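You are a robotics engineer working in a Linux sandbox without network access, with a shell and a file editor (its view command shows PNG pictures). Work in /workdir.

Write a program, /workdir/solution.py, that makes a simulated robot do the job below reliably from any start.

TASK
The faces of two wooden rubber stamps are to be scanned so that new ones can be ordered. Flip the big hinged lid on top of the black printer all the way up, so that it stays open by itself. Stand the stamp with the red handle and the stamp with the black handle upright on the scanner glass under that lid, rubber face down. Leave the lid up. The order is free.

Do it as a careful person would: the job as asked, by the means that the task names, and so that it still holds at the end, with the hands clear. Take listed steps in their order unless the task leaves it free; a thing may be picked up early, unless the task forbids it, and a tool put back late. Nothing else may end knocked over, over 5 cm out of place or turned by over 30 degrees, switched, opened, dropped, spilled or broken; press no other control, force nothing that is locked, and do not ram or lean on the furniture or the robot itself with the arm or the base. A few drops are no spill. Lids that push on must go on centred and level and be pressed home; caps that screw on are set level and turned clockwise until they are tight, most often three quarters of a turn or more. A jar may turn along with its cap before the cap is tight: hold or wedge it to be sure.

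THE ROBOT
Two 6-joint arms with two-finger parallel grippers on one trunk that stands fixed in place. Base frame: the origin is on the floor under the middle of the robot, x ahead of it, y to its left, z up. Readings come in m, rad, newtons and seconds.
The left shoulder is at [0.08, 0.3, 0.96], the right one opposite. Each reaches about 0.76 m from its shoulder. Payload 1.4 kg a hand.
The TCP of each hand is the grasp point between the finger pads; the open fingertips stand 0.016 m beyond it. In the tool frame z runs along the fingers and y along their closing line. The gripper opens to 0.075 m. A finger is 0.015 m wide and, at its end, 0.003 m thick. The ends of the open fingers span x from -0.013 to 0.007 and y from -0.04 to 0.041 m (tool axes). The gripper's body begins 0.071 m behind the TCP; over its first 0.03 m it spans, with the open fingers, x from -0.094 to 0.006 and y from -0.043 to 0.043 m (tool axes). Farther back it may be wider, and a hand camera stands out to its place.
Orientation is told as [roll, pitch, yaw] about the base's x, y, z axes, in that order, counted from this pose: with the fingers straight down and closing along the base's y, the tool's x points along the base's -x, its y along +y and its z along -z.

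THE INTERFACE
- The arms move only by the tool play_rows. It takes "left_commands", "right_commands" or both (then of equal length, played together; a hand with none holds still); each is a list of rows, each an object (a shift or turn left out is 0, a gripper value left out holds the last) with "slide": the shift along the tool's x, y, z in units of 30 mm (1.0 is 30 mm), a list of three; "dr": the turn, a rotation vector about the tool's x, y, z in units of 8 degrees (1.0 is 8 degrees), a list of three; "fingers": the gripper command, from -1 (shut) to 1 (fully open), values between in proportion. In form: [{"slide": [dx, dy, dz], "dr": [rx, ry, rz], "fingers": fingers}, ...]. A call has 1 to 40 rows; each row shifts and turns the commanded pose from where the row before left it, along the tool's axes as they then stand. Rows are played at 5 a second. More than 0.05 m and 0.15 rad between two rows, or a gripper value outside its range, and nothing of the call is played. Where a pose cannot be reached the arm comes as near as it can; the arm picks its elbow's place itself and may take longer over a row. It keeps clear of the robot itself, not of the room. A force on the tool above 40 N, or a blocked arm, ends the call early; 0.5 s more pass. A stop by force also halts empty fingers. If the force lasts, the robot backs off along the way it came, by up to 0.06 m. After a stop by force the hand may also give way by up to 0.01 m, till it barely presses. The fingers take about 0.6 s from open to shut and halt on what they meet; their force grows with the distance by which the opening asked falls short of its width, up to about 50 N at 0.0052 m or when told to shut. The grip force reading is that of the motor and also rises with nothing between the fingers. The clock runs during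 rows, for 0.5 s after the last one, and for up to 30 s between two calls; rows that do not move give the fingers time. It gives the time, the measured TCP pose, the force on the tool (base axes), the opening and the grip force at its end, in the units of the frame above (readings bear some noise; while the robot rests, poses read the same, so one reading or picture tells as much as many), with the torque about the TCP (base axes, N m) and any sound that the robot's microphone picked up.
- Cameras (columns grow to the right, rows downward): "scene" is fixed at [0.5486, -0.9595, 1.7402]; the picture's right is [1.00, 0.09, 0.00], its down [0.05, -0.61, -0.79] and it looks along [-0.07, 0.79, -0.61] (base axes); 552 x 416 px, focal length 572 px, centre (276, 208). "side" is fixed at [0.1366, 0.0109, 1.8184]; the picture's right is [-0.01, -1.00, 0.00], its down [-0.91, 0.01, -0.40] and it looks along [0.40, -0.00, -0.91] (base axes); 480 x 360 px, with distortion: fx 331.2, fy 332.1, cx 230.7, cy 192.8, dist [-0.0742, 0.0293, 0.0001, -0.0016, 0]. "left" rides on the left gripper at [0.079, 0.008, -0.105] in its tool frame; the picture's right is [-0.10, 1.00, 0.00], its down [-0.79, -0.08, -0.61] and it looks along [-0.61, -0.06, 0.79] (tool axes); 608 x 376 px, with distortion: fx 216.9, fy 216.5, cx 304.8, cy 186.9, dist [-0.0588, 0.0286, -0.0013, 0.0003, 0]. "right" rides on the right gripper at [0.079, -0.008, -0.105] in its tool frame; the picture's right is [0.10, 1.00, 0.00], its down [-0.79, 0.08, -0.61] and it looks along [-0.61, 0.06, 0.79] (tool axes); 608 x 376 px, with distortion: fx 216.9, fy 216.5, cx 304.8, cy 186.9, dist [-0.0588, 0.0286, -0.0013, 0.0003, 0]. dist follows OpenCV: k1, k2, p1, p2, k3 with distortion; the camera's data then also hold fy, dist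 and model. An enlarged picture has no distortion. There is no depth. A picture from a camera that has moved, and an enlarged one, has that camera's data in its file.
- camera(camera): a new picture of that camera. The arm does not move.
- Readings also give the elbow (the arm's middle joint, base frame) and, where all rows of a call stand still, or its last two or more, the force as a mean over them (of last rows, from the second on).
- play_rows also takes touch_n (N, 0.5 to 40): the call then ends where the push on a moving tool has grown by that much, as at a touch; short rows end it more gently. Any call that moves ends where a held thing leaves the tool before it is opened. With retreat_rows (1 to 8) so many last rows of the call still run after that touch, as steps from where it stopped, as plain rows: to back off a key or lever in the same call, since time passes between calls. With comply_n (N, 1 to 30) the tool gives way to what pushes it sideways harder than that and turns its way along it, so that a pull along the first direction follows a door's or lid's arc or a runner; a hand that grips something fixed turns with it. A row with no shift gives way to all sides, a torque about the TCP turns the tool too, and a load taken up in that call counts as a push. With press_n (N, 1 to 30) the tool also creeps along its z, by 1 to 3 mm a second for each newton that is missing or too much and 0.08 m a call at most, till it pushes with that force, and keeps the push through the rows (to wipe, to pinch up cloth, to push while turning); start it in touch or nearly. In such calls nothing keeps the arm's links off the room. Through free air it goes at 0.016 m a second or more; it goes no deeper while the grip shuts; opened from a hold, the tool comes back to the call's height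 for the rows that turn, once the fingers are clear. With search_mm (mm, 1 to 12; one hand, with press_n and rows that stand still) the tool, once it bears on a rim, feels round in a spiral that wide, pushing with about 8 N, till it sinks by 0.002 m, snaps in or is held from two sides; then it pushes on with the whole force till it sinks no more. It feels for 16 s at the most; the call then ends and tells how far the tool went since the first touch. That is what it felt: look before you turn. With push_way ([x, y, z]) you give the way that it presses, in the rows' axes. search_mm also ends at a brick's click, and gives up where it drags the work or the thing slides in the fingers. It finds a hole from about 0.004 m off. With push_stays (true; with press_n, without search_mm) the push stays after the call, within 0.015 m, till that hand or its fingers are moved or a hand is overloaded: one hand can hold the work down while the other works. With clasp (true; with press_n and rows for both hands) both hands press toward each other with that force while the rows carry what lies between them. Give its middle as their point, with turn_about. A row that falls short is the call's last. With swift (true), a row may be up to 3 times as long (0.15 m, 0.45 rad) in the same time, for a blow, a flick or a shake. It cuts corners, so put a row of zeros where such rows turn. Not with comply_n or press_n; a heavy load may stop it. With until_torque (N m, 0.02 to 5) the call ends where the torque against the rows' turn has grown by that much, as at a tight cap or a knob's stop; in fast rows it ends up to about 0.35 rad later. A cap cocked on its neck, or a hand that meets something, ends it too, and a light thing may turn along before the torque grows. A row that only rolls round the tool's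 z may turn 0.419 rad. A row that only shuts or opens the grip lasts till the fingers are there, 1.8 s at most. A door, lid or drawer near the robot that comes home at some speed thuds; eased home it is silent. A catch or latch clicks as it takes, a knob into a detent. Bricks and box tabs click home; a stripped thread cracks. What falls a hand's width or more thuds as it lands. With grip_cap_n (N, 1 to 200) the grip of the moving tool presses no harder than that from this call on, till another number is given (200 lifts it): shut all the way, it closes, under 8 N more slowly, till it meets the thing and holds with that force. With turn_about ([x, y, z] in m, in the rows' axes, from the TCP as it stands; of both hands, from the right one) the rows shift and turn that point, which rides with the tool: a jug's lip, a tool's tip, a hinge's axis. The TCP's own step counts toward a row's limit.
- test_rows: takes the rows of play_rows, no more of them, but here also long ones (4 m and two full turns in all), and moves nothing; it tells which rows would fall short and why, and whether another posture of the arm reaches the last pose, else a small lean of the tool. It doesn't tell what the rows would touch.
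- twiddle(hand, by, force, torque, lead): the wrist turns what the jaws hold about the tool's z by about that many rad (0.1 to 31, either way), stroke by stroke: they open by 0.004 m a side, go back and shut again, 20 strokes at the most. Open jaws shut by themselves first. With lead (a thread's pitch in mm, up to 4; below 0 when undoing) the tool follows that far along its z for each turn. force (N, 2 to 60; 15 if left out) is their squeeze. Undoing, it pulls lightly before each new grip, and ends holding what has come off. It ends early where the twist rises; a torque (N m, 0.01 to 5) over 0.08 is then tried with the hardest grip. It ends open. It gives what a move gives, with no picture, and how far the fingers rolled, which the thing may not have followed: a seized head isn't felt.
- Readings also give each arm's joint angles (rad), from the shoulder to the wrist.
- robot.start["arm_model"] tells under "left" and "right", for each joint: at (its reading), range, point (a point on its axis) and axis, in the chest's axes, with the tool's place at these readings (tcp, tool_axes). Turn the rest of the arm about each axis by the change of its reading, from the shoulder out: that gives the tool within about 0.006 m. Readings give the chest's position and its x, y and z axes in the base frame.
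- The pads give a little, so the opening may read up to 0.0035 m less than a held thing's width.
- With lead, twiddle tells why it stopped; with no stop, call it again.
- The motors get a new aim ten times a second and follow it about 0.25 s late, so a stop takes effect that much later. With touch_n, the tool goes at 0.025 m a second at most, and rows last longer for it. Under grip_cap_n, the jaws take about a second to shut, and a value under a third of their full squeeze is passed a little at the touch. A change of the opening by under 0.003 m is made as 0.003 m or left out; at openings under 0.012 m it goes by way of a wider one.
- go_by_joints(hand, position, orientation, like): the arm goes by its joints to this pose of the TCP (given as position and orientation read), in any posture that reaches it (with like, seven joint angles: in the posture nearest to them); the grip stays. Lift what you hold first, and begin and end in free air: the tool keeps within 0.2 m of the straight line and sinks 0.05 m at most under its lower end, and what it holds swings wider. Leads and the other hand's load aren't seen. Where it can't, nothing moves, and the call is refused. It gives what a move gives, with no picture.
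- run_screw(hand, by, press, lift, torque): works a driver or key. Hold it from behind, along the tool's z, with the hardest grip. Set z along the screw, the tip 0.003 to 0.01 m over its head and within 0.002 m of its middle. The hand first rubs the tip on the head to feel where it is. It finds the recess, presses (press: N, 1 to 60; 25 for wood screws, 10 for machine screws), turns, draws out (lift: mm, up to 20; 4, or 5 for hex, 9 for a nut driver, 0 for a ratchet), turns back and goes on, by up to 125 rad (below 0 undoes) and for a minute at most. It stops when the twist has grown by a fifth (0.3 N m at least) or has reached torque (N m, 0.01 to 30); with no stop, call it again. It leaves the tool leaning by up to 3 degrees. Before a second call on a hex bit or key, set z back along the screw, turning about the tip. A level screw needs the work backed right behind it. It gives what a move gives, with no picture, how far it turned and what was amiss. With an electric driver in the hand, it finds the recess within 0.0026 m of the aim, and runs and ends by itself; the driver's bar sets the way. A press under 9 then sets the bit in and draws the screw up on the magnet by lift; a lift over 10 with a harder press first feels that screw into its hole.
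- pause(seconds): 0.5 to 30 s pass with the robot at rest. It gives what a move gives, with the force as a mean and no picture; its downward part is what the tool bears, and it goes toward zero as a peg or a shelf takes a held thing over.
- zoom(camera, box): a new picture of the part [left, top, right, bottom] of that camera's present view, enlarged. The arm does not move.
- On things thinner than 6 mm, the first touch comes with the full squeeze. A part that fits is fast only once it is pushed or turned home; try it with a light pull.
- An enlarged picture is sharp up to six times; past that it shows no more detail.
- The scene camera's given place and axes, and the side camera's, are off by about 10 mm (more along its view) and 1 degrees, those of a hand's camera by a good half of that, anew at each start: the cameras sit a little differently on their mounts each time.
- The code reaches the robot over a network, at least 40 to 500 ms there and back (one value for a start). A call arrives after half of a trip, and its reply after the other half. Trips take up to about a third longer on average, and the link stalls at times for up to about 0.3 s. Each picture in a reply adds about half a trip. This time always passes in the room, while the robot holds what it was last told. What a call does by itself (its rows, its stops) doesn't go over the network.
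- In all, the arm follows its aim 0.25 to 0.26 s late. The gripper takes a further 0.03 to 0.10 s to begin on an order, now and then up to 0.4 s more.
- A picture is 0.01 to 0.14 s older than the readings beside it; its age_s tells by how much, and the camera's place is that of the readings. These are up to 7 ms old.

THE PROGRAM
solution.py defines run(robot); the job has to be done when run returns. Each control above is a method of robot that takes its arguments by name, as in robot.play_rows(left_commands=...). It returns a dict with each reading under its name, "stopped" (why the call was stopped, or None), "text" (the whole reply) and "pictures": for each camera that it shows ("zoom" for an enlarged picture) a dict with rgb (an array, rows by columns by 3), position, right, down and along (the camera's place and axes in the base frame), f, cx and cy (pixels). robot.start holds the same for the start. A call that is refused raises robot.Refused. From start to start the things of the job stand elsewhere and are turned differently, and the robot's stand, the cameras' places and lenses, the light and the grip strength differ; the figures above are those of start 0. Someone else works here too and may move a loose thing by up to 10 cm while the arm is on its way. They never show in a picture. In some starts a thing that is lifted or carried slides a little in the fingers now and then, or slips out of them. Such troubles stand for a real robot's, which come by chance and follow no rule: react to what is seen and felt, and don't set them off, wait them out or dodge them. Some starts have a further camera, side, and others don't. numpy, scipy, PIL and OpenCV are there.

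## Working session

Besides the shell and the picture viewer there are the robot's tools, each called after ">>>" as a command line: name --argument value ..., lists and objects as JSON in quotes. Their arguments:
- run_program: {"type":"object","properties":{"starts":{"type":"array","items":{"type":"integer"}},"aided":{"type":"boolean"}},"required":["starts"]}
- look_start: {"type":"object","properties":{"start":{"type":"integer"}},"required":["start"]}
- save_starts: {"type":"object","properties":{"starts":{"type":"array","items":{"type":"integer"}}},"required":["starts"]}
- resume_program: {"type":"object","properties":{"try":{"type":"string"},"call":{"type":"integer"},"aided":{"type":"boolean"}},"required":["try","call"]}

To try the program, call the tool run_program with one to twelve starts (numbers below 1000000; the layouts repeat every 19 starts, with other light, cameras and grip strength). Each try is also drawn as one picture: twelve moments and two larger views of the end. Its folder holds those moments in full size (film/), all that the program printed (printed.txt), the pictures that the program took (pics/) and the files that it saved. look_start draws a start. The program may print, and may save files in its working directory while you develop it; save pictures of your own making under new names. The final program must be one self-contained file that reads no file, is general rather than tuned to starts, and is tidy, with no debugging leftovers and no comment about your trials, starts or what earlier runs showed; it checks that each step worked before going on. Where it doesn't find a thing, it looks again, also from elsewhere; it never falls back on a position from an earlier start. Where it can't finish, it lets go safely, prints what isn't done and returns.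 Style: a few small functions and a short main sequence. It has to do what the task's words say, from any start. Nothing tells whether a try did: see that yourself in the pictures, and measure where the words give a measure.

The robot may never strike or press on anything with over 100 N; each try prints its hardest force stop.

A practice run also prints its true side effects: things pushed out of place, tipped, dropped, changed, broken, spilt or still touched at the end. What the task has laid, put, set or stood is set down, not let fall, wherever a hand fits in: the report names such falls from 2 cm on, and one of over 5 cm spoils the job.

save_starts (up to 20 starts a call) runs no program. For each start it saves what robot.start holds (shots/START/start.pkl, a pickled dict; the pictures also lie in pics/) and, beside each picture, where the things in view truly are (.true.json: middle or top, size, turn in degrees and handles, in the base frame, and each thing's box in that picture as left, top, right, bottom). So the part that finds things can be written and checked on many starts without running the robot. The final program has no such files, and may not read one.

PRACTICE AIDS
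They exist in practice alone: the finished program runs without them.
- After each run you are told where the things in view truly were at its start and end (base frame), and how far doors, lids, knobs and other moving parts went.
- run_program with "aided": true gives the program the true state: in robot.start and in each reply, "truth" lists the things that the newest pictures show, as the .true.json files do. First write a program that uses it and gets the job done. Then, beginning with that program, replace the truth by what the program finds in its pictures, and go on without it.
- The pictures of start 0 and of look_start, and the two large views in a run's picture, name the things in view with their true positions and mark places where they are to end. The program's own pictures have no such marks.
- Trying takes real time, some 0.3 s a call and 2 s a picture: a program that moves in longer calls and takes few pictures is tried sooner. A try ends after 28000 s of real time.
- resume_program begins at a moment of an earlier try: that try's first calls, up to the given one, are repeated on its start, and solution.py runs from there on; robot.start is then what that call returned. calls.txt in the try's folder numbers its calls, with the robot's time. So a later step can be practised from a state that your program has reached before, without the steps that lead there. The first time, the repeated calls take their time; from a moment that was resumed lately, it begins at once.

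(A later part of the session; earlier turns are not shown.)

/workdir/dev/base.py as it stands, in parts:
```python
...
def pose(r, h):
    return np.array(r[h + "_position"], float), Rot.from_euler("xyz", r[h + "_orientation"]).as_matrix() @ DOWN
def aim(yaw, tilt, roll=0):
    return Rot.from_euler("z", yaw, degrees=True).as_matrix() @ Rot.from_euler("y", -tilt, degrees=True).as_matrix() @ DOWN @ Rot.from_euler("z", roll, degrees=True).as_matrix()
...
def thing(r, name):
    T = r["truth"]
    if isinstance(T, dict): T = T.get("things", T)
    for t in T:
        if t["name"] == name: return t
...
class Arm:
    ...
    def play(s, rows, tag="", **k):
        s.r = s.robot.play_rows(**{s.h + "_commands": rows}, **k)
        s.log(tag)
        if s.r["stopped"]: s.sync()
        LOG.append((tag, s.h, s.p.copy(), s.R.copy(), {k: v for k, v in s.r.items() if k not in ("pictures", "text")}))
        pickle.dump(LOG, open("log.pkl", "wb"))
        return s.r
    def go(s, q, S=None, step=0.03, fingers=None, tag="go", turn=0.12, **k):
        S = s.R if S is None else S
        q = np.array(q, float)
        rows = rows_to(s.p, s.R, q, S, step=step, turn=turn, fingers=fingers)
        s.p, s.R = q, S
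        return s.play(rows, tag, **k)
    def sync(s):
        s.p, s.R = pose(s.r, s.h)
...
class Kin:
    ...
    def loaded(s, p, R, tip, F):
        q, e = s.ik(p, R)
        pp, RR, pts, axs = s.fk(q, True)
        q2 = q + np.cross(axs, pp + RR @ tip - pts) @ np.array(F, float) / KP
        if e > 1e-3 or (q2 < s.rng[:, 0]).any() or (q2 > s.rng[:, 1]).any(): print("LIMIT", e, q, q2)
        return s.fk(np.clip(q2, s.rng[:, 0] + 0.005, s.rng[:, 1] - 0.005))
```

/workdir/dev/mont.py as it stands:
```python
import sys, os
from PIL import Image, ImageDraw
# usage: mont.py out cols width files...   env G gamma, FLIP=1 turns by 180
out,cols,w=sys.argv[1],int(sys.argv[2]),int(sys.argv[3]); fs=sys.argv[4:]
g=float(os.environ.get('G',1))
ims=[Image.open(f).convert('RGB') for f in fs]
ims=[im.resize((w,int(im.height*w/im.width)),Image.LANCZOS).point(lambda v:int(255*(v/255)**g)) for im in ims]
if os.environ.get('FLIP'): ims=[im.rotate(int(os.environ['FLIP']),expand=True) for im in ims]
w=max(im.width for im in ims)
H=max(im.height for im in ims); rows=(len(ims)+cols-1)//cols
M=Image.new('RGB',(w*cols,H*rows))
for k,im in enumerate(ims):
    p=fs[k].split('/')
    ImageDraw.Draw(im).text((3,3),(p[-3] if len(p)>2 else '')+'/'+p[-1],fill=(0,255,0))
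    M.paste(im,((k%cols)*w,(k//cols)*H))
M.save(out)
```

```bash
cd /workdir; cut -c1-170 runs/013_start0/log.txt; G=0.6 FLIP=-90 python3 dev/mont.py /tmp/m.png 5 420 runs/013_start0/pics/*zoom.png
```

```text
go       t2.8 p [ 0.4208 -0.1992  0.9577] e [ 0.8  0.8 -2.3] [0.2 0.4 0. ] F [5.1, 2.2, 0.6] w 0.05  [-0.0]
go       t5.5 p [0.5114 0.0214 0.8623] e [ 0.5 -2.7  2.4] [0.3 0.2 0. ] F [-1.7, -1.6, 4.0] w 0.05  [-0.0]
go       t7.0 p [0.5138 0.0226 0.8272] e [-2.1 -1.3  1.2] [-0.1  0.2  0. ] F [-2.8, -4.2, 1.8] w 0.05  [-0.0]
in       t9.0 p [0.5313 0.0238 0.8307] e [-1.9 -0.5  4.6] [ 0.4 -0.5 -0.3] F [-3.6, -4.2, 2.1] w 0.05  [-0.0]
in       t10.2 p [0.5354 0.0248 0.831 ] e [-1.9  0.5  4.9] [ 0.4 -0.6 -0.3] F [-3.9, -3.4, 1.9] w 0.05  [-0.0]
in       t11.5 p [0.5376 0.0248 0.8282] e [-3.5  0.7  2.1] [ 0.1 -0.3 -0.1] F [-4.7, -3.9, 2.3] w 0.05  [-0.0]
in       t12.7 p [0.5378 0.0251 0.8241] e [-6.9  1.3 -1.9] [-0.6  0.5  0.1] F [-7.9, -4.5, 1.8] w 0.05  [-0.0]
back     t14.9 p [0.55   0.0249 0.8671] e [ 2.7  0.7 -3.7] [-0.3  0.2  0.2] F [3.3, 2.5, -1.4] w 0.05  [-0.0]
rest     t16.9 p [0.5507 0.0253 0.8649] e [ 4.5  2.4 28.4] [ 1.7 -3.4 -1.5] F [-7.0, -6.4, 6.7] w 0.0502  [-0.0]
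narrow   t19.4 p [0.5463 0.027  0.865 ] e [-0.8  3.7 28.3] [ 1.  -5.1 -2.3] F [-3.9, -0.6, 4.1] w 0.0176  [-0.0]
push     t21.2 p [0.5468 0.027  0.8648] e [-4.3  3.7 28.2] [ 0.5 -4.7 -2.4] F [-9.2, -3.2, 6.3] w 0.0176  [-0.0]
push     t22.4 p [0.5476 0.0273 0.8646] e [-7.6  4.  28.2] [-0.2 -4.3 -2.5] F [-11.9, -5.9, 6.6] w 0.0175  [-0.0]
push     t23.7 p [0.548  0.0273 0.8643] e [-11.2   4.   28.1] [-0.7 -3.9 -2.7] F [-17.0, -8.8, 9.8] w 0.0176  [-0.0]
t70      t27.4 p [0.5437 0.0267 0.8506] e [-14.9   8.7 -12.3] [-2.9  1.4  0.4] F [-3.9, 4.9, -1.9] w 0.0175  [-0.0]
t76      t29.3 p [0.543  0.0259 0.8521] e [-14.5   7.7 -11.1] [-2.2  2.3  0.8] F [-7.6, 1.1, 2.9] w 0.0175  [-0.0]
t82      t31.3 p [0.543  0.0259 0.8514] e [-12.9   7.8 -10.7] [-1.8  1.9  0.6] F [-8.8, 1.5, 2.2] w 0.0175  [-0.0]
t88      t33.2 p [0.5423 0.0261 0.8518] e [-13.    7.9  -7.4] [-1.2  1.6  0.9] F [-8.2, -1.5, 2.6] w 0.0173  [-0.0]
pinch    t34.9 p [0.5425 0.0269 0.8578] e [-13.    8.7  -1.8] [-0.4  0.4  0.5] F [-9.4, -1.6, 2.0] w 0.0  [-0.0]
```

View /tmp/m.png

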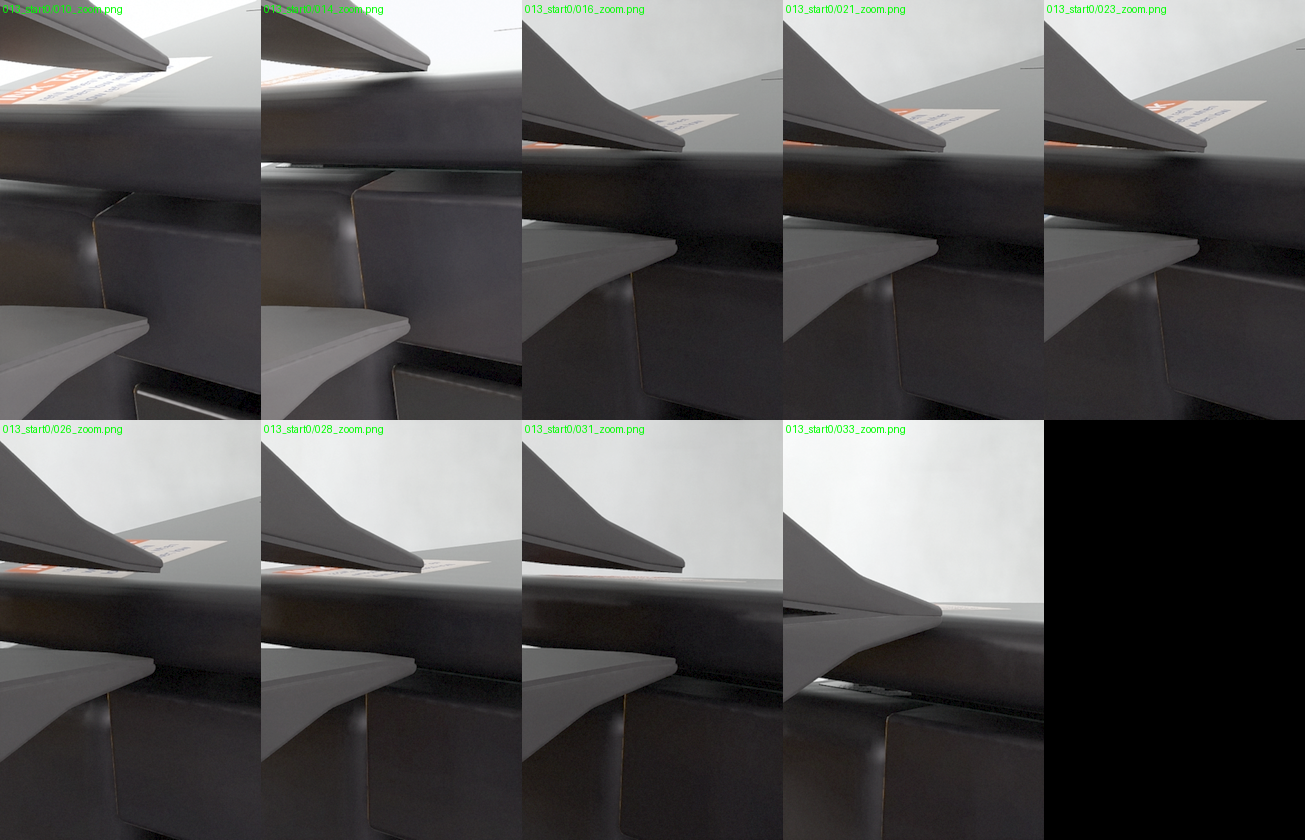

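```bash
cd /workdir; G=0.45 FLIP=-90 python3 dev/mont.py /tmp/m.png 3 800 runs/013_start0/pics/0{14,21,31}_zoom.png; cat runs/013_start0/pics/021_zoom.json; python3 -c "
from PIL import Image; print(Image.open('/workdir/runs/013_start0/pics/021_zoom.png').size)"
```

```text
{"position": [0.4281, -0.0477, 0.8985], "right": [-0.2806, -0.0957, -0.955], "down": [-0.5731, 0.8149, 0.0867], "along": [0.77, 0.5716, -0.2836], "f": 1014.8, "cx": 307.8, "cy": 268.7, "age_s": 0.03}(608, 378)
```

View /tmp/m.png

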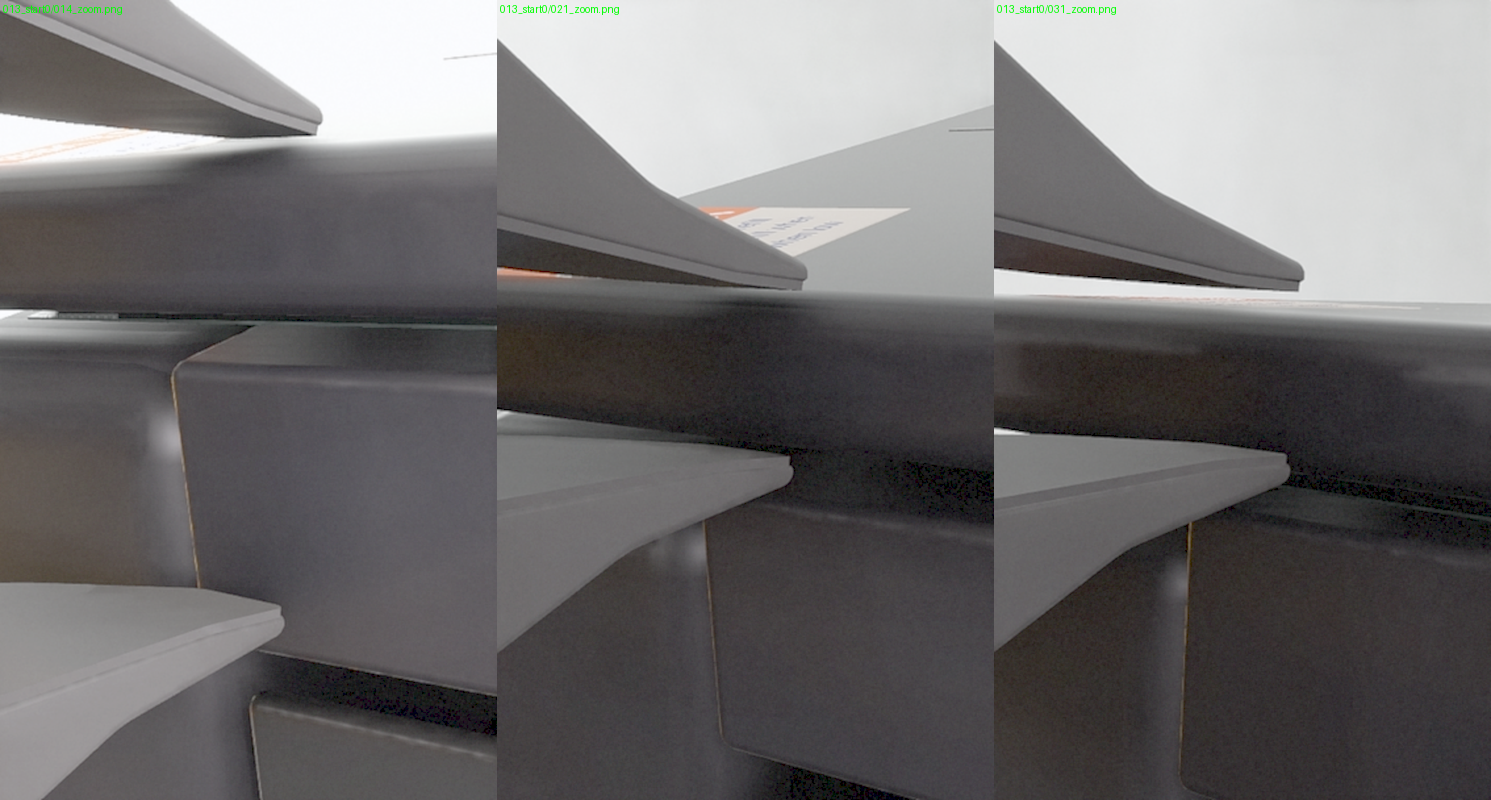

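```bash
cd /workdir; cat dev/base.py > solution.py; cat >> solution.py <<'EOF'
def run(robot):
    r = robot.start
    h = np.array(thing(r, "scanner lid")["handles"][0])
    A = Arm(robot, "right"); K = Kin(r, "right")
    def tool(t): return aim(0, t, -90)
    def L(w): return np.array([-0.003, w / 2, 0.016])
    def g(w): return 2 * w / 0.075 - 1
    w = 0.06
    A.tip = tip = L(w)
    def at(): p, R = pose(A.r, "right"); return p + R @ tip
    def lid(): return thing(A.r, "scanner lid")["now"]
    def to(t, S, F=(0, 0, 0), **k):
        A.go(*K.loaded(np.array(t) - S @ tip, S, tip, F), **k)
    def shot(): robot.zoom(camera="right", box=[314, 130, 414, 192])
    A.go([0.42, -0.2, 0.96], aim(0, 50, -45), fingers=g(w))
    S = tool(70)
    for y in [h[1] + 0.06, h[1] + 0.132]:
        to([h[0] - 0.03, y, 0.89], S)
        for dx in [-0.006, -0.004, -0.002, 0, 0.002, 0.004, 0.008]:
            to([h[0] + dx, y, 0.885], S, step=0.012, tag="up")
            to([h[0] + dx, y, 0.822], S, step=0.006, tag="down")
            a = at()
            out = f"y {y:.3f} dx {dx:.3f} landed {np.round(1000 * (a - [h[0], y, 0]), 1)}"
            if 0.835 < a[2] < 0.857:
                shot()
                for k in (0.007, 0.012):
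                    to([h[0] + dx + k, y, 0.832], S, step=0.003, tag="push")
                    out += f" pushed {np.round(1000 * (at() - [h[0], y, 0]), 1)}"
                shot()
                out += f" lid {lid()}"
            print(out)
            to([h[0] - 0.02, y, at()[2]], S, step=0.012, tag="back")
            to([h[0] - 0.02, y, 0.89], S, step=0.02, tag="back")
EOF
```

```text
(no output)
```

>>> run_program --starts '[0]' --aided true

```text
start 0: the program ran to its end; ended at 118 s after 67 calls; force stops 0; side effects: printer lid was not taken as far as it goes; picture: runs/014_start0/film.png
truly, at the start (base frame, m): scanner lid middle [0.664, -0.07, 0.855], turned to -0.0 degrees (shut 0.0, open 88.0); paid stamp middle [0.396, 0.277, 0.754], turned -145.0 degrees; scanner glass top [0.663, -0.07, 0.842], turned -90.0 degrees; true copy stamp middle [0.481, 0.225, 0.754], turned -118.0 degrees; printer power key middle [0.561, -0.254, 0.864], slid to -0.0 (shut 0.0, open 0.002); printer copy key middle [0.587, -0.254, 0.864], slid to -0.0 (shut 0.0, open 0.002); printer test page key middle [0.613, -0.254, 0.864], slid to -0.0 (shut 0.0, open 0.002); handwritten note middle [0.545, -0.404, 0.75], its own corners [[0.452, -0.452, 0.75], [0.626, -0.471, 0.75], [0.638, -0.356, 0.75], [0.464, -0.338, 0.75]], 100% lying open; printer head cleaning key middle [0.639, -0.254, 0.864], slid to -0.0 (shut 0.0, open 0.002); printer output flap middle [0.535, -0.102, 0.787], turned to 0.0 degrees (shut 0.0, open 88.0); paper slip middle [0.424, -0.095, 0.72], its own corners [[0.415, -0.145, 0.72], [0.474, -0.08, 0.72], [0.434, -0.044, 0.72], [0.375, -0.109, 0.72]], 100% lying open; usb lead middle [0.544, -0.543, 0.768]; paper cassette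 middle [0.609, -0.102, 0.734], slid to 0.0 (shut 0.0, open 0.165); wad of copy paper middle [0.623, -0.102, 0.733], turned -90.0 degrees; printer plug middle [0.711, -0.421, 0.784], turned 12.0 degrees; printer cord middle [0.73, -0.338, 0.763]
truly, at the end (base frame, m): scanner lid middle [0.664, -0.069, 0.855], turned to -0.0 degrees (shut 0.0, open 88.0); paid stamp middle [0.396, 0.277, 0.754], turned -145.0 degrees; scanner glass top [0.663, -0.07, 0.842], turned -90.0 degrees; true copy stamp middle [0.481, 0.225, 0.754], turned -118.0 degrees; printer output flap middle [0.535, -0.102, 0.787], turned to 0.0 degrees (shut 0.0, open 88.0); paper cassette middle [0.609, -0.102, 0.734], slid to 0.0 (shut 0.0, open 0.165); wad of copy paper middle [0.623, -0.102, 0.733], turned -90.0 degrees; paper slip middle [0.424, -0.095, 0.72], its own corners [[0.415, -0.145, 0.72], [0.474, -0.08, 0.72], [0.434, -0.044, 0.72], [0.375, -0.109, 0.72]], 100% lying open; printer middle [0.681, -0.102, 0.794], turned -90.0 degrees; printer power key middle [0.561, -0.254, 0.864], slid to -0.0 (shut 0.0, open 0.002); printer copy key middle [0.587, -0.254, 0.864], slid to -0.0 (shut 0.0, open 0.002); printer test page key middle [0.613, -0.254, 0.864], slid to -0.0 (shut 0.0, open 0.002); document folder middle [0.72, 0.24, 0.726], turned 3.0 degrees; printer head cleaning key middle [0.639, -0.254, 0.864], slid to -0.0 (shut 0.0, open 0.002); ink port flap middle [0.791, -0.252, 0.871], turned to -0.0 degrees (shut 0.0, open 100.0)
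truly, parts that move: scanner lid turns from 0 (shut) to 88 (open) degrees: -0 at the start, -0 to -0 on the way, -0 at the end; printer power key slides from 0 (shut) to 2 (open) mm: -0 at the start, -0 to -0 on the way, -0 at the end; printer copy key slides from 0 (shut) to 2 (open) mm: -0 at the start, -0 to -0 on the way, -0 at the end; printer test page key slides from 0 (shut) to 2 (open) mm: -0 at the start, -0 to -0 on the way, -0 at the end; printer head cleaning key slides from 0 (shut) to 2 (open) mm: -0 at the start, -0 to -0 on the way, -0 at the end; printer output flap turns from 0 (shut) to 88 (open) degrees: 0 at the start, 0 to 0 on the way, 0 at the end; paper cassette slides from 0 (shut) to 165 (open) mm: 0 at the start, 0 to 0 on the way, 0 at the end; ink port flap turns from 0 (shut) to 100 (open) degrees: -0 at the start, -0 to -0 on the way, -0 at the end
y -0.012 dx -0.006 landed [ -6.    1.6 827.1]
y -0.012 dx -0.004 landed [ -3.3   1.6 827.5]
y -0.012 dx -0.002 landed [  1.6   4.5 845.7] pushed [  2.7   4.6 846.2] pushed [  3.    4.5 846. ] lid 0.0
y -0.012 dx 0.000 landed [  9.5   6.3 867. ]
y -0.012 dx 0.002 landed [ 12.2   6.7 866.8]
y -0.012 dx 0.004 landed [ 13.8   5.8 867.4]
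y -0.012 dx 0.008 landed [ 18.6   6.  867. ]
y 0.060 dx -0.006 landed [ -3.9   2.8 826.7]
y 0.060 dx -0.004 landed [  1.    5.1 846.7] pushed [  1.8   4.9 847.2] pushed [  2.6   4.8 846.7] lid 0.0
y 0.060 dx -0.002 landed [  7.3   5.8 867.9]
y 0.060 dx 0.000 landed [ 10.5   6.3 867.7]
y 0.060 dx 0.002 landed [ 12.2   5.5 867.9]
y 0.060 dx 0.004 landed [ 14.7   5.7 867.9]
y 0.060 dx 0.008 landed [ 18.1   5.7 867.6]
```

```bash
cd /workdir; G=0.45 FLIP=-90 python3 dev/mont.py /tmp/m.png 4 600 runs/014_start0/pics/*zoom.png; sed -n '3,22p' runs/014_start0/log.txt | cut -c1-150
```

```text
up       t6.7 p [ 0.5322 -0.0134  0.8885] e [-2.9 -1.4  3.4] [-0.  -0.2 -0.1] F [-3.6, -4.0, 0.5] w 0.0599  [-0.0]
down     t9.7 p [ 0.535  -0.0104  0.8271] e [-0.2  1.5  5. ] [ 0.1 -0.3 -0.1] F [0.0, 0.1, 2.4] w 0.0599  [-0.0]
back     t10.9 p [ 0.5212 -0.0145  0.8161] e [  0.9  -1.7 -10.8] [-1.3  1.1  0.3] F [3.3, 2.9, -3.2] w 0.0599  [-0.0]
back     t12.6 p [ 0.5205 -0.0141  0.8785] e [  0.1  -1.5 -11.4] [-1.1  0.9  0.4] F [-1.2, -3.5, -1.6] w 0.0599  [-0.0]
up       t13.8 p [ 0.5359 -0.0115  0.8888] e [-1.3  0.3  3.7] [ 0.3 -0.4 -0.1] F [-7.1, -4.9, 1.6] w 0.0599  [-0.0]
down     t16.9 p [ 0.5377 -0.0104  0.8275] e [0.5 1.5 5.4] [ 0.2 -0.3 -0.1] F [-1.9, -1.2, 2.9] w 0.0599  [-0.0]
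back     t18.1 p [ 0.5214 -0.014   0.8171] e [  1.1  -1.3 -10.2] [-1.3  1.1  0.4] F [3.8, 3.7, -3.4] w 0.0599  [-0.0]
back     t19.7 p [ 0.5212 -0.0149  0.8786] e [  0.8  -2.3 -11.3] [-1.   0.9  0.4] F [0.2, 0.2, -3.1] w 0.0599  [-0.0]
up       t21.0 p [ 0.5387 -0.0113  0.8906] e [-0.6  0.4  5.5] [ 0.5 -0.6 -0.1] F [-3.5, -3.1, 2.1] w 0.0599  [-0.0]
down     t24.0 p [ 0.5426 -0.0075  0.8457] e [ 2.1  4.1 23.4] [ 0.8 -2.6 -0.7] F [-4.7, -2.5, 7.7] w 0.0598  [-0.0]
push     t26.4 p [ 0.5437 -0.0074  0.8462] e [-3.4  4.7 14. ] [-0.  -1.9 -0.6] F [-8.3, -2.5, 4.9] w 0.0598  [-0.0]
push     t27.6 p [ 0.544  -0.0075  0.846 ] e [-7.8  4.9 13.9] [-0.6 -1.4 -0.6] F [-12.1, -4.0, 6.1] w 0.0598  [0.0]
back     t29.5 p [ 0.5244 -0.0147  0.8374] e [ 3.6 -2.2 -8.6] [-0.8  0.3 -0.2] F [3.6, 3.4, -4.0] w 0.0599  [-0.0]
back     t31.0 p [ 0.5215 -0.0156  0.8785] e [  1.   -2.8 -11.4] [-1.3  0.8  0. ] F [0.3, -0.9, -3.1] w 0.0599  [-0.0]
up       t32.2 p [ 0.5407 -0.0113  0.8903] e [-0.6  0.5  5.2] [ 0.4 -0.6 -0.1] F [-4.0, -2.3, 1.7] w 0.0599  [-0.0]
down     t35.2 p [ 0.5505 -0.0057  0.867 ] e [ 6.   4.8 44.1] [ 2.9 -5.9 -1.7] F [-7.3, -3.8, 9.0] w 0.0594  [-0.0]
back     t37.1 p [ 0.5235 -0.0137  0.8584] e [ 2.7 -1.1 -8.6] [-1.   0.3 -0.1] F [6.4, 4.5, -3.9] w 0.0599  [-0.0]
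back     t38.3 p [ 0.522  -0.0165  0.8794] e [  1.4  -3.7 -10.5] [-1.3  0.7 -0.2] F [-0.7, -1.7, -3.9] w 0.0599  [-0.0]
up       t39.6 p [ 0.5441 -0.0112  0.8894] e [0.7 0.5 4.3] [ 0.5 -0.7 -0.1] F [-4.2, -3.2, 1.8] w 0.0599  [-0.0]
down     t42.6 p [ 0.5532 -0.0053  0.8668] e [ 6.7  5.4 43.9] [ 2.6 -5.9 -1.7] F [-7.4, -3.0, 10.9] w 0.0594  [-0.0]
```

View /tmp/m.png

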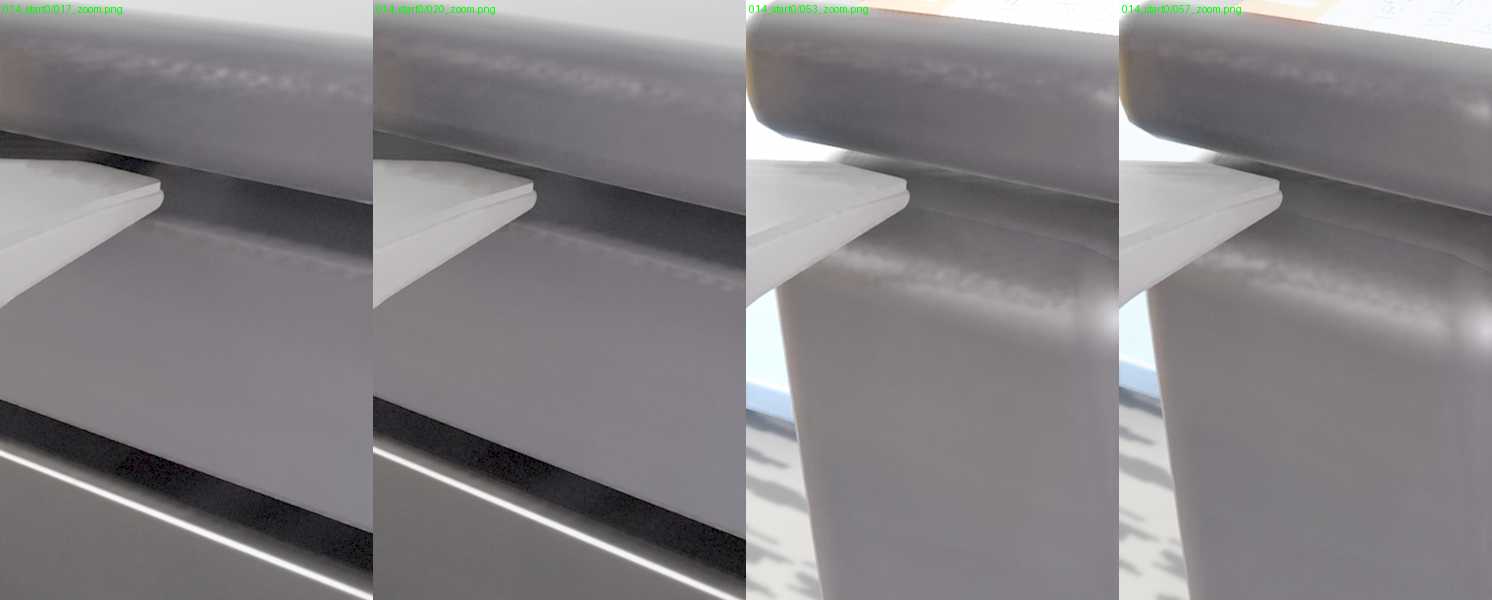

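```bash
cd /workdir; cat > dev/lid1.py <<'EOF'
def run(robot):
    r = robot.start
    h = np.array(thing(r, "scanner lid")["handles"][0])
    A = Arm(robot, "right"); K = Kin(r, "right")
    TILT = 65
    S = aim(0, TILT, -90)
    w = 0.06
    A.tip = tip = np.array([-0.003, w / 2, 0.016])
    y = float(np.clip(-0.3 + np.sqrt(max(0, 0.58 ** 2 - (h[0] - 0.06) ** 2)), h[1] - 0.1, h[1] + 0.1))
    def at(): p, R = pose(A.r, "right"); return p + R @ tip
    def lid(): return thing(A.r, "scanner lid")["now"]
    def to(t, F=(0, 0, 0), S=S, **k): A.go(*K.loaded(np.array(t) - S @ tip, S, tip, F), **k)
    def shot(): robot.zoom(camera="right", box=[314, 130, 414, 192])
    A.go([0.42, -0.2, 0.96], aim(0, 50, -45), fingers=2 * w / 0.075 - 1)
    to([h[0] + 0.025, y, 0.90])
    to([h[0] + 0.025, y, 0.83], step=0.006, tag="top")
    top = at()[2]
    to([h[0] + 0.025, y, top + 0.025], step=0.015)
    to([h[0] - 0.03, y, top + 0.02], step=0.015)
    to([h[0] - 0.025, y, top - 0.014], step=0.015)
    for k in range(10):
        t = np.array([h[0] - 0.008 + 0.004 * k, y, top - 0.014])
        to(t, step=0.003, tag="in")
        if t[0] - at()[0] > 0.0045: break
    face, zf = at()[0], at()[2]
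    to([face + 0.003, y, top - 0.045], step=0.004, tag="ledge")
    ledge = at()
    t = at(); t[1] = y
    to(t, (9, 0, -1), step=0.004, tag="seat")
    seat = at()
    shot()
    print(f"top {top:.4f} face {1000*(face-h[0]):.1f} at {1000*(zf-top):.1f} ledge", np.round(1000 * (ledge - [face, y, top]), 1), "seat", np.round(1000 * (seat - [face, y, top]), 1))
    for up in [2, 4, 6, 8, 10, 12, 14, 16, 18, 20, 22, 24, 26]:
        t = at(); t[1] = y
        to(t, (max(10, 0.9 * up), 0, up), step=0.008, tag=f"F{up}")
        if at()[2] > seat[2] + 0.012: break
    shot()
    print("moved at", up, "rise", round(1000 * (at()[2] - seat[2])), "sag", round(1000 * (A.p - pose(A.r, "right")[0])[2]), "lid", lid())
    if lid() < 1: return
    for k in range(8):
        if at()[2] > seat[2] + 0.05: break
        t = at() + [0.001, 0, 0.01]; t[1] = y
        to(t, (max(10, 0.9 * up), 0, up), step=0.008, tag=f"G{up}")
    shot()
    piv = np.array([face + 0.25, 0, top])
    def angle():
        d = at() - piv
        return np.degrees(np.arctan2(d[2], -d[0]) + np.arcsin(0.018 / np.hypot(d[0], d[2])))
    def arc(a, rho=0.215):
        yy = np.interp(a, [20, 75], [y, max(h[1] - 0.11, -0.3)])
        a = np.radians(a)
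        return [piv[0] - rho * np.cos(a) - 0.018 * np.sin(a), yy, piv[2] + rho * np.sin(a) - 0.018 * np.cos(a)]
    def tool(a): return aim(np.interp(a, [20, 80], [0, 20]), np.interp(a, [20, 80], [TILT, 95]), -90)
    print("before tuck", k, round(angle(), 1), lid())
    t = at() + 0.035 * S[:, 2]; t[1] = y
    to(t, (3, 0, 2), step=0.012, tag="tuck")
    print("after tuck", round(angle(), 1), lid(), "rho", round(np.hypot(*(at() - piv)[[0, 2]]), 3))
    F = up * 0.7
    for k in range(25):
        a0 = angle()
        if a0 > 76: break
        a = min(a0 + 10, 80)
        to(arc(a), F * np.array([np.sin(np.radians(a)), 0, np.cos(np.radians(a))]), S=tool(a), step=0.012, tag=f"a{a:.0f}F{F:.0f}")
        F = np.clip(F + 0.3 * (a - angle()), 0, 25)
    print("arc", k, "F", round(F, 1), "angle", round(angle(), 1), lid())
    for k in range(2):
        A.play([{}] * 15, "press", press_n=float(min(25, F + 4)))
        print("press", round(angle(), 1), lid(), A.r["right_ft_force"])
    A.sync()
    A.go(A.p - [0.05, 0, 0], step=0.012)
    A.go([0.45, -0.25, 1.0], aim(0, 60, 0))
    robot.camera(camera="right")
    robot.camera(camera="scene")
EOF
cat dev/base.py dev/lid1.py > solution.py
```

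```text
(no output)
```

>>> run_program --starts '[0,8]' --aided true

```text
start 0: the program ran to its end; ended at 62 s after 33 calls; force stops 0; side effects: none; picture: runs/015_start0/film.png
truly, at the start (base frame, m): scanner lid middle [0.664, -0.07, 0.855], turned to -0.0 degrees (shut 0.0, open 88.0); paid stamp middle [0.396, 0.277, 0.754], turned -145.0 degrees; scanner glass top [0.663, -0.07, 0.842], turned -90.0 degrees; true copy stamp middle [0.481, 0.225, 0.754], turned -118.0 degrees; printer power key middle [0.561, -0.254, 0.864], slid to -0.0 (shut 0.0, open 0.002); printer copy key middle [0.587, -0.254, 0.864], slid to -0.0 (shut 0.0, open 0.002); printer test page key middle [0.613, -0.254, 0.864], slid to -0.0 (shut 0.0, open 0.002); handwritten note middle [0.545, -0.404, 0.75], its own corners [[0.452, -0.452, 0.75], [0.626, -0.471, 0.75], [0.638, -0.356, 0.75], [0.464, -0.338, 0.75]], 100% lying open; printer head cleaning key middle [0.639, -0.254, 0.864], slid to -0.0 (shut 0.0, open 0.002); printer output flap middle [0.535, -0.102, 0.787], turned to 0.0 degrees (shut 0.0, open 88.0); paper slip middle [0.424, -0.095, 0.72], its own corners [[0.415, -0.145, 0.72], [0.474, -0.08, 0.72], [0.434, -0.044, 0.72], [0.375, -0.109, 0.72]], 100% lying open; usb lead middle [0.544, -0.543, 0.768]; paper cassette middle [0.609, -0.102, 0.734], slid to 0.0 (shut 0.0, open 0.165); wad of copy paper middle [0.623, -0.102, 0.733], turned -90.0 degrees; printer plug middle [0.711, -0.421, 0.784], turned 12.0 degrees; printer cord middle [0.73, -0.338, 0.763]
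truly, at the end (base frame, m): scanner lid middle [0.788, -0.071, 0.987], turned to 88.0 degrees (shut 0.0, open 88.0); paid stamp middle [0.396, 0.277, 0.754], turned -145.0 degrees; scanner glass top [0.673, -0.071, 0.842], turned -90.0 degrees; true copy stamp middle [0.481, 0.225, 0.754], turned -118.0 degrees; printer power key middle [0.571, -0.255, 0.864], slid to -0.0 (shut 0.0, open 0.002); printer copy key middle [0.597, -0.255, 0.864], slid to -0.0 (shut 0.0, open 0.002); printer test page key middle [0.623, -0.255, 0.864], slid to -0.0 (shut 0.0, open 0.002); printer head cleaning key middle [0.649, -0.255, 0.864], slid to -0.0 (shut 0.0, open 0.002); printer output flap middle [0.545, -0.103, 0.787], turned to 0.0 degrees (shut 0.0, open 88.0); handwritten note middle [0.545, -0.404, 0.75], its own corners [[0.452, -0.452, 0.75], [0.626, -0.471, 0.75], [0.638, -0.356, 0.75], [0.464, -0.338, 0.75]], 100% lying open; paper slip middle [0.424, -0.095, 0.72], its own corners [[0.415, -0.145, 0.72], [0.474, -0.08, 0.72], [0.434, -0.044, 0.72], [0.375, -0.109, 0.72]], 100% lying open; paper cassette middle [0.619, -0.103, 0.734], slid to 0.0 (shut 0.0, open 0.165); power strip switch middle [0.667, -0.431, 0.783], turned to 12.0 degrees (shut -12.0, open 12.0); wad of copy paper middle [0.633, -0.103, 0.733], turned -90.0 degrees; printer middle [0.691, -0.103, 0.794], turned -90.0 degrees; printer plug middle [0.711, -0.421, 0.784], turned 12.0 degrees
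truly, parts that move: scanner lid turns from 0 (shut) to 88 (open) degrees: -0 at the start, -0 to 88 on the way, 88 at the end; printer power key slides from 0 (shut) to 2 (open) mm: -0 at the start, -0 to -0 on the way, -0 at the end; printer copy key slides from 0 (shut) to 2 (open) mm: -0 at the start, -0 to -0 on the way, -0 at the end; printer test page key slides from 0 (shut) to 2 (open) mm: -0 at the start, -0 to -0 on the way, -0 at the end; printer head cleaning key slides from 0 (shut) to 2 (open) mm: -0 at the start, -0 to -0 on the way, -0 at the end; printer output flap turns from 0 (shut) to 88 (open) degrees: 0 at the start, 0 to 0 on the way, 0 at the end; paper cassette slides from 0 (shut) to 165 (open) mm: 0 at the start, 0 to 0 on the way, 0 at the end; ink port flap turns from 0 (shut) to 100 (open) degrees: -0 at the start, -0 to -0 on the way, -0 at the end
top 0.8680 face -0.9 at -13.8 ledge [  2.5   2.9 -21.9] seat [  4.6   1.  -20. ]
moved at 14 rise 113 sag 47 lid 28.0
before tuck 0 29.4 28.0
after tuck 32.4 30.8 rho 0.196
arc 4 F 6.3 angle 79.3 79.0
press 87.7 87.5 [-5.5, 0.8, -0.3]
press 90.2 88.0 [-16.2, -0.9, 1.1]

start 8: the program ran to its end; ended at 61 s after 35 calls; force stops 3, the hardest at 40 N; side effects: none; picture: runs/015_start8/film.png
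truly, at the start (base frame, m): scanner lid middle [0.714, -0.12, 0.855], turned to -0.0 degrees (shut 0.0, open 88.0); paid stamp middle [0.433, 0.215, 0.754], turned 44.0 degrees; scanner glass top [0.713, -0.12, 0.842], turned -90.0 degrees; true copy stamp middle [0.533, 0.302, 0.754], turned 100.0 degrees; printer power key middle [0.611, -0.304, 0.864], slid to -0.0 (shut 0.0, open 0.002); paper slip middle [0.474, -0.145, 0.72], its own corners [[0.465, -0.195, 0.72], [0.524, -0.13, 0.72], [0.484, -0.094, 0.72], [0.425, -0.159, 0.72]], 100% lying open; printer copy key middle [0.637, -0.304, 0.864], slid to -0.0 (shut 0.0, open 0.002); printer output flap middle [0.585, -0.152, 0.787], turned to 0.0 degrees (shut 0.0, open 88.0); printer test page key middle [0.663, -0.304, 0.864], slid to -0.0 (shut 0.0, open 0.002); handwritten note middle [0.595, -0.454, 0.75], its own corners [[0.502, -0.502, 0.75], [0.676, -0.521, 0.75], [0.688, -0.406, 0.75], [0.514, -0.388, 0.75]], 100% lying open; printer head cleaning key middle [0.689, -0.304, 0.864], slid to -0.0 (shut 0.0, open 0.002); paper cassette middle [0.659, -0.152, 0.734], slid to 0.0 (shut 0.0, open 0.165); wad of copy paper middle [0.673, -0.152, 0.733], turned -90.0 degrees; usb lead middle [0.594, -0.593, 0.768]; printer middle [0.731, -0.152, 0.794], turned -90.0 degrees; printer cord middle [0.78, -0.388, 0.763]
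truly, at the end (base frame, m): scanner lid middle [0.836, -0.121, 0.987], turned to 88.0 degrees (shut 0.0, open 88.0); paid stamp middle [0.433, 0.215, 0.754], turned 44.0 degrees; scanner glass top [0.721, -0.122, 0.842], turned -90.0 degrees; true copy stamp middle [0.533, 0.302, 0.754], turned 100.0 degrees; printer power key middle [0.621, -0.307, 0.864], slid to -0.0 (shut 0.0, open 0.002); printer copy key middle [0.647, -0.307, 0.864], slid to -0.0 (shut 0.0, open 0.002); printer test page key middle [0.673, -0.306, 0.864], slid to -0.0 (shut 0.0, open 0.002); printer output flap middle [0.594, -0.155, 0.787], turned to 0.0 degrees (shut 0.0, open 88.0); printer head cleaning key middle [0.699, -0.306, 0.864], slid to -0.0 (shut 0.0, open 0.002); paper slip middle [0.474, -0.145, 0.72], its own corners [[0.465, -0.195, 0.72], [0.524, -0.13, 0.72], [0.484, -0.094, 0.72], [0.425, -0.159, 0.72]], 100% lying open; handwritten note middle [0.595, -0.454, 0.75], its own corners [[0.502, -0.502, 0.75], [0.676, -0.521, 0.75], [0.688, -0.406, 0.75], [0.514, -0.388, 0.75]], 100% lying open; paper cassette middle [0.668, -0.154, 0.734], slid to 0.0 (shut 0.0, open 0.165); wad of copy paper middle [0.682, -0.154, 0.733], turned -90.0 degrees; printer middle [0.74, -0.154, 0.794], turned -90.0 degrees; power strip switch middle [0.717, -0.481, 0.783], turned to 12.0 degrees (shut -12.0, open 12.0); document folder middle [0.77, 0.19, 0.726], turned 3.0 degrees
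truly, parts that move: scanner lid turns from 0 (shut) to 88 (open) degrees: -0 at the start, -0 to 88 on the way, 88 at the end; printer power key slides from 0 (shut) to 2 (open) mm: -0 at the start, -0 to -0 on the way, -0 at the end; printer copy key slides from 0 (shut) to 2 (open) mm: -0 at the start, -0 to -0 on the way, -0 at the end; printer output flap turns from 0 (shut) to 88 (open) degrees: 0 at the start, 0 to 0 on the way, 0 at the end; printer test page key slides from 0 (shut) to 2 (open) mm: -0 at the start, -0 to -0 on the way, -0 at the end; printer head cleaning key slides from 0 (shut) to 2 (open) mm: -0 at the start, -0 to -0 on the way, -0 at the end; paper cassette slides from 0 (shut) to 165 (open) mm: 0 at the start, 0 to 0 on the way, 0 at the end; power strip switch turns from -12 (shut) to 12 (open) degrees: 12 at the start, 12 to 12 on the way, 12 at the end
top 0.8602 face 5.7 at -16.1 ledge [  3.    3.6 -22.4] seat [  4.6   2.7 -20.6]
moved at 14 rise 42 sag 0 lid 14.1
before tuck 1 42.2 40.4
after tuck 50.4 49.0 rho 0.215
arc 3 F 8.3 angle 80.2 79.5
press 90.3 88.0 [-12.5, -1.6, -1.0]
press 89.9 88.0 [1.3, 0.0, 2.1]
```

```bash
cd /workdir; for s in 0 8; do sed -n '9,40p' runs/015_start$s/log.txt | cut -c1-220; echo; done; G=0.45 FLIP=-90 python3 dev/mont.py /tmp/m.png 6 400 runs/015_start[08]/pics/*zoom.png
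```

```text
in       t18.1 p [0.5394 0.0253 0.8583] e [-1.9  1.   4.3] [ 0.4 -0.5 -0.3] F [-4.5, -3.8, 1.1] w 0.0599  [-0.0]
in       t19.3 p [0.5401 0.0253 0.8541] e [-4.9  1.2  0.2] [-0.   0.1  0.1] F [-8.7, -5.8, 1.3] w 0.0601  [-0.0]
ledge    t21.8 p [0.5426 0.027  0.846 ] e [-1.7  2.9 23. ] [ 0.1 -2.1 -1. ] F [-6.6, -4.2, 5.7] w 0.0598  [-0.0]
seat     t25.0 p [0.5447 0.0251 0.848 ] e [-18.9  10.2 -15.7] [-3.3  2.3  1.2] F [-11.8, -4.8, 2.7] w 0.0601  [0.0]
F2       t27.1 p [0.5454 0.0246 0.8497] e [-27.4   9.4 -42.6] [-5.7  6.4  2.4] F [-12.8, -1.5, -2.0] w 0.0605  [0.0]
F4       t28.6 p [0.5456 0.0244 0.8508] e [-30.4   9.  -59.2] [-7.1  8.7  3.2] F [-11.4, -0.4, -5.2] w 0.0607  [0.0]
F6       t30.1 p [0.5465 0.0244 0.8517] e [-31.8   9.  -75.3] [-8.4 10.9  3.9] F [-12.5, -2.3, -7.4] w 0.0608  [0.1]
F8       t31.5 p [0.5476 0.0247 0.8525] e [-33.2   9.7 -91.6] [-9.6 13.2  4.9] F [-7.4, 3.2, -7.8] w 0.061  [0.1]
F10      t32.9 p [0.5489 0.0252 0.8532] e [ -34.    11.1 -107.9] [-10.8  15.3   5.9] F [-11.2, -1.9, -11.3] w 0.0612  [0.1]
F12      t34.4 p [0.5526 0.0274 0.8559] e [ -33.6   15.6 -124.7] [-11.8  17.8   7.5] F [-11.3, -1.5, -13.0] w 0.0614  [0.4]
F14      t36.0 p [0.5879 0.0237 0.9612] e [-13.5  14.1 -47.1] [-5.8  6.7  1.6] F [-4.8, 0.4, -3.6] w 0.0605  [28.0]
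tuck     t38.8 p [0.6157 0.0261 0.9572] e [-14.1   6.1 -15.6] [-2.4  3.2  1. ] F [-12.8, -7.4, -1.7] w 0.0603  [30.8]
a42F10   t42.2 p [ 0.6305 -0.0467  1.0414] e [ -1.2  21.4 -53.3] [-3.3  7.8  3.6] F [3.0, 5.5, -4.0] w 0.0603  [50.0]
a62F7    t44.5 p [ 0.6733 -0.1064  1.0758] e [ -2.7  32.4 -26.3] [-0.3  4.   5.3] F [1.4, 5.1, -0.4] w 0.0601  [64.0]
a75F6    t46.5 p [ 0.7109 -0.1573  1.0896] e [-7.2 30.8 -6.3] [0.  1.7 5.2] F [-11.0, 1.1, -1.1] w 0.0601  [74.4]
a80F6    t47.8 p [ 0.7292 -0.1637  1.0933] e [-7.3 25.8  1.3] [-0.2  0.4  4.2] F [-14.2, 0.7, 0.4] w 0.0599  [79.0]
press    t51.6 p [ 0.7626 -0.164   1.1006] e [25.6 25.8  8.4] [ 0.1 -0.2  2.7] F [-5.5, 0.8, -0.3] w 0.0599  [87.5]
press    t55.5 p [ 0.7727 -0.1643  1.1003] e [36.4 26.   8.7] [-0.   1.8  1.3] F [-16.2, -0.9, 1.1] w 0.0598  [88.0]
go       t57.3 p [ 0.7319 -0.1746  1.0873] e [  8.7  -9.9 -13.2] [-0.1 -0.8 -1. ] F [7.1, 0.3, -0.4] w 0.0599  [88.0]
go       t61.3 p [ 0.4766 -0.2243  0.9841] e [ 10.3  -3.9 -11. ] [-0.3 -2.2 -1.4] F [-0.4, 1.0, -0.5] w 0.0599  [88.0]

in       t16.4 p [ 0.5902 -0.0654  0.8505] e [-1.2  0.9  4.2] [ 0.6 -0.6  0. ] F [-3.6, -2.8, 0.6] w 0.06  [-0.0]
in       t17.5 p [ 0.5942 -0.0657  0.8504] e [-1.2  0.6  4.1] [ 0.6 -0.6  0. ] F [-4.5, -2.7, 1.7] w 0.06  [-0.0]
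in       t18.6 p [ 0.5968 -0.0651  0.8493] e [-2.4  1.3  3. ] [ 0.5 -0.3  0. ] F [-6.3, -2.1, 1.6] w 0.06  [-0.0]
in       t19.6 p [ 0.5967 -0.0652  0.8441] e [-5.9  1.6 -2.1] [-0.2  0.7  0.1] F [-5.9, -3.2, 1.1] w 0.06  [-0.0]
ledge    t21.9 p [ 0.5997 -0.0631  0.8378] e [-1.2  3.9 22.5] [-0.4 -2.  -1. ] F [-7.8, 0.1, 7.3] w 0.0597  [0.0]
seat     t25.2 p [ 0.6013 -0.0639  0.8397] e [-17.8   7.2 -23.5] [-3.7  3.8  0.4] F [-6.2, 3.2, -1.0] w 0.0602  [0.0]
F2       t27.1 p [ 0.602  -0.0647  0.8407] e [-26.8   6.  -55.5] [-6.   8.9  1. ] F [-14.6, -1.1, -2.5] w 0.0605  [0.0]
F4       t28.3 p [ 0.6025 -0.0649  0.8419] e [-30.2   5.4 -73.6] [-7.1 11.8  1.5] F [-9.0, 0.4, -5.7] w 0.0607  [0.0]
F6       t29.6 p [ 0.6028 -0.0651  0.8425] e [-32.8   5.4 -92.7] [-8.2 14.5  2.1] F [-10.6, 1.1, -7.2] w 0.061  [0.0]
F8       t30.9 p [ 0.603  -0.0651  0.8432] e [ -34.7    5.9 -111.1] [-9.4 17.2  2.8] F [-9.3, 2.9, -9.4] w 0.061  [0.1]
F10      t32.1 p [ 0.6037 -0.0645  0.844 ] e [ -35.2    7.5 -129.5] [-10.5  19.9   3.6] F [-14.4, -4.6, -8.9] w 0.0612  [0.1]
F12      t33.4 p [ 0.606  -0.0635  0.8452] e [ -34.6   10.7 -151. ] [-11.6  23.2   4.8] F [-12.0, -0.7, -13.6] w 0.0615  [0.1]
F14      t35.3 p [ 0.6203 -0.058   0.8813] e [ -26.2   20.1 -143.3] [-11.7  22.7   5.1] F [-3.0, -1.0, 2.0] w 0.06 stopped in row 4 (right hand): the force on the tool passed its limit  [14.1]
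G14      t41.2 p [ 0.6617 -0.0687  1.0039] e [ -0.7  11.3 -72.8] [-4.1  9.1  2.1] F [3.2, 4.8, -7.9] w 0.0605  [40.4]
tuck     t43.6 p [ 0.6965 -0.065   1.0138] e [-7.5  4.1 -5.5] [-0.3  0.7  0.2] F [-14.3, -6.3, -3.5] w 0.06  [49.0]
a60F10   t47.0 p [ 0.7284 -0.1708  1.0634] e [  2.9  25.  -58.5] [-0.   7.6  4. ] F [5.4, 4.7, -3.2] w 0.0602  [63.1]
a74F9    t49.0 p [ 0.7669 -0.2133  1.0909] e [ -4.1  23.1 -11.2] [0.7 1.4 4. ] F [-11.0, 1.5, 0.2] w 0.06  [74.5]
a80F8    t50.2 p [ 0.7878 -0.2195  1.0956] e [-5.4 20.4  5.1] [ 0.5 -1.3  3.3] F [-12.3, 2.3, -1.5] w 0.06  [79.5]
press    t53.8 p [ 0.8301 -0.2187  1.1029] e [37.5 21.6 12.9] [0.8 0.4 1.6] F [-12.5, -1.6, -1.0] w 0.06 stopped in row 15 (right hand): the force on the tool passed its limit [88.0]
press    t54.8 p [ 0.8284 -0.2176  1.1058] e [-0.4  1.   3.7] [0.3 2.7 0. ] F [1.3, 0.0, 2.1] w 0.06 stopped in row 2 (right hand): the force on the tool passed its limit  [88.0]
go       t56.6 p [ 0.7836 -0.2188  1.0864] e [  5.6  -1.2 -19.2] [-0.1  0.8  0.1] F [9.2, 0.9, 0.4] w 0.06  [88.0]
go       t60.3 p [ 0.4713 -0.2209  0.9851] e [ 6.1 -0.9 -9.3] [-0.8 -0.8  0.4] F [4.8, 1.9, 1.6] w 0.06  [88.0]
```

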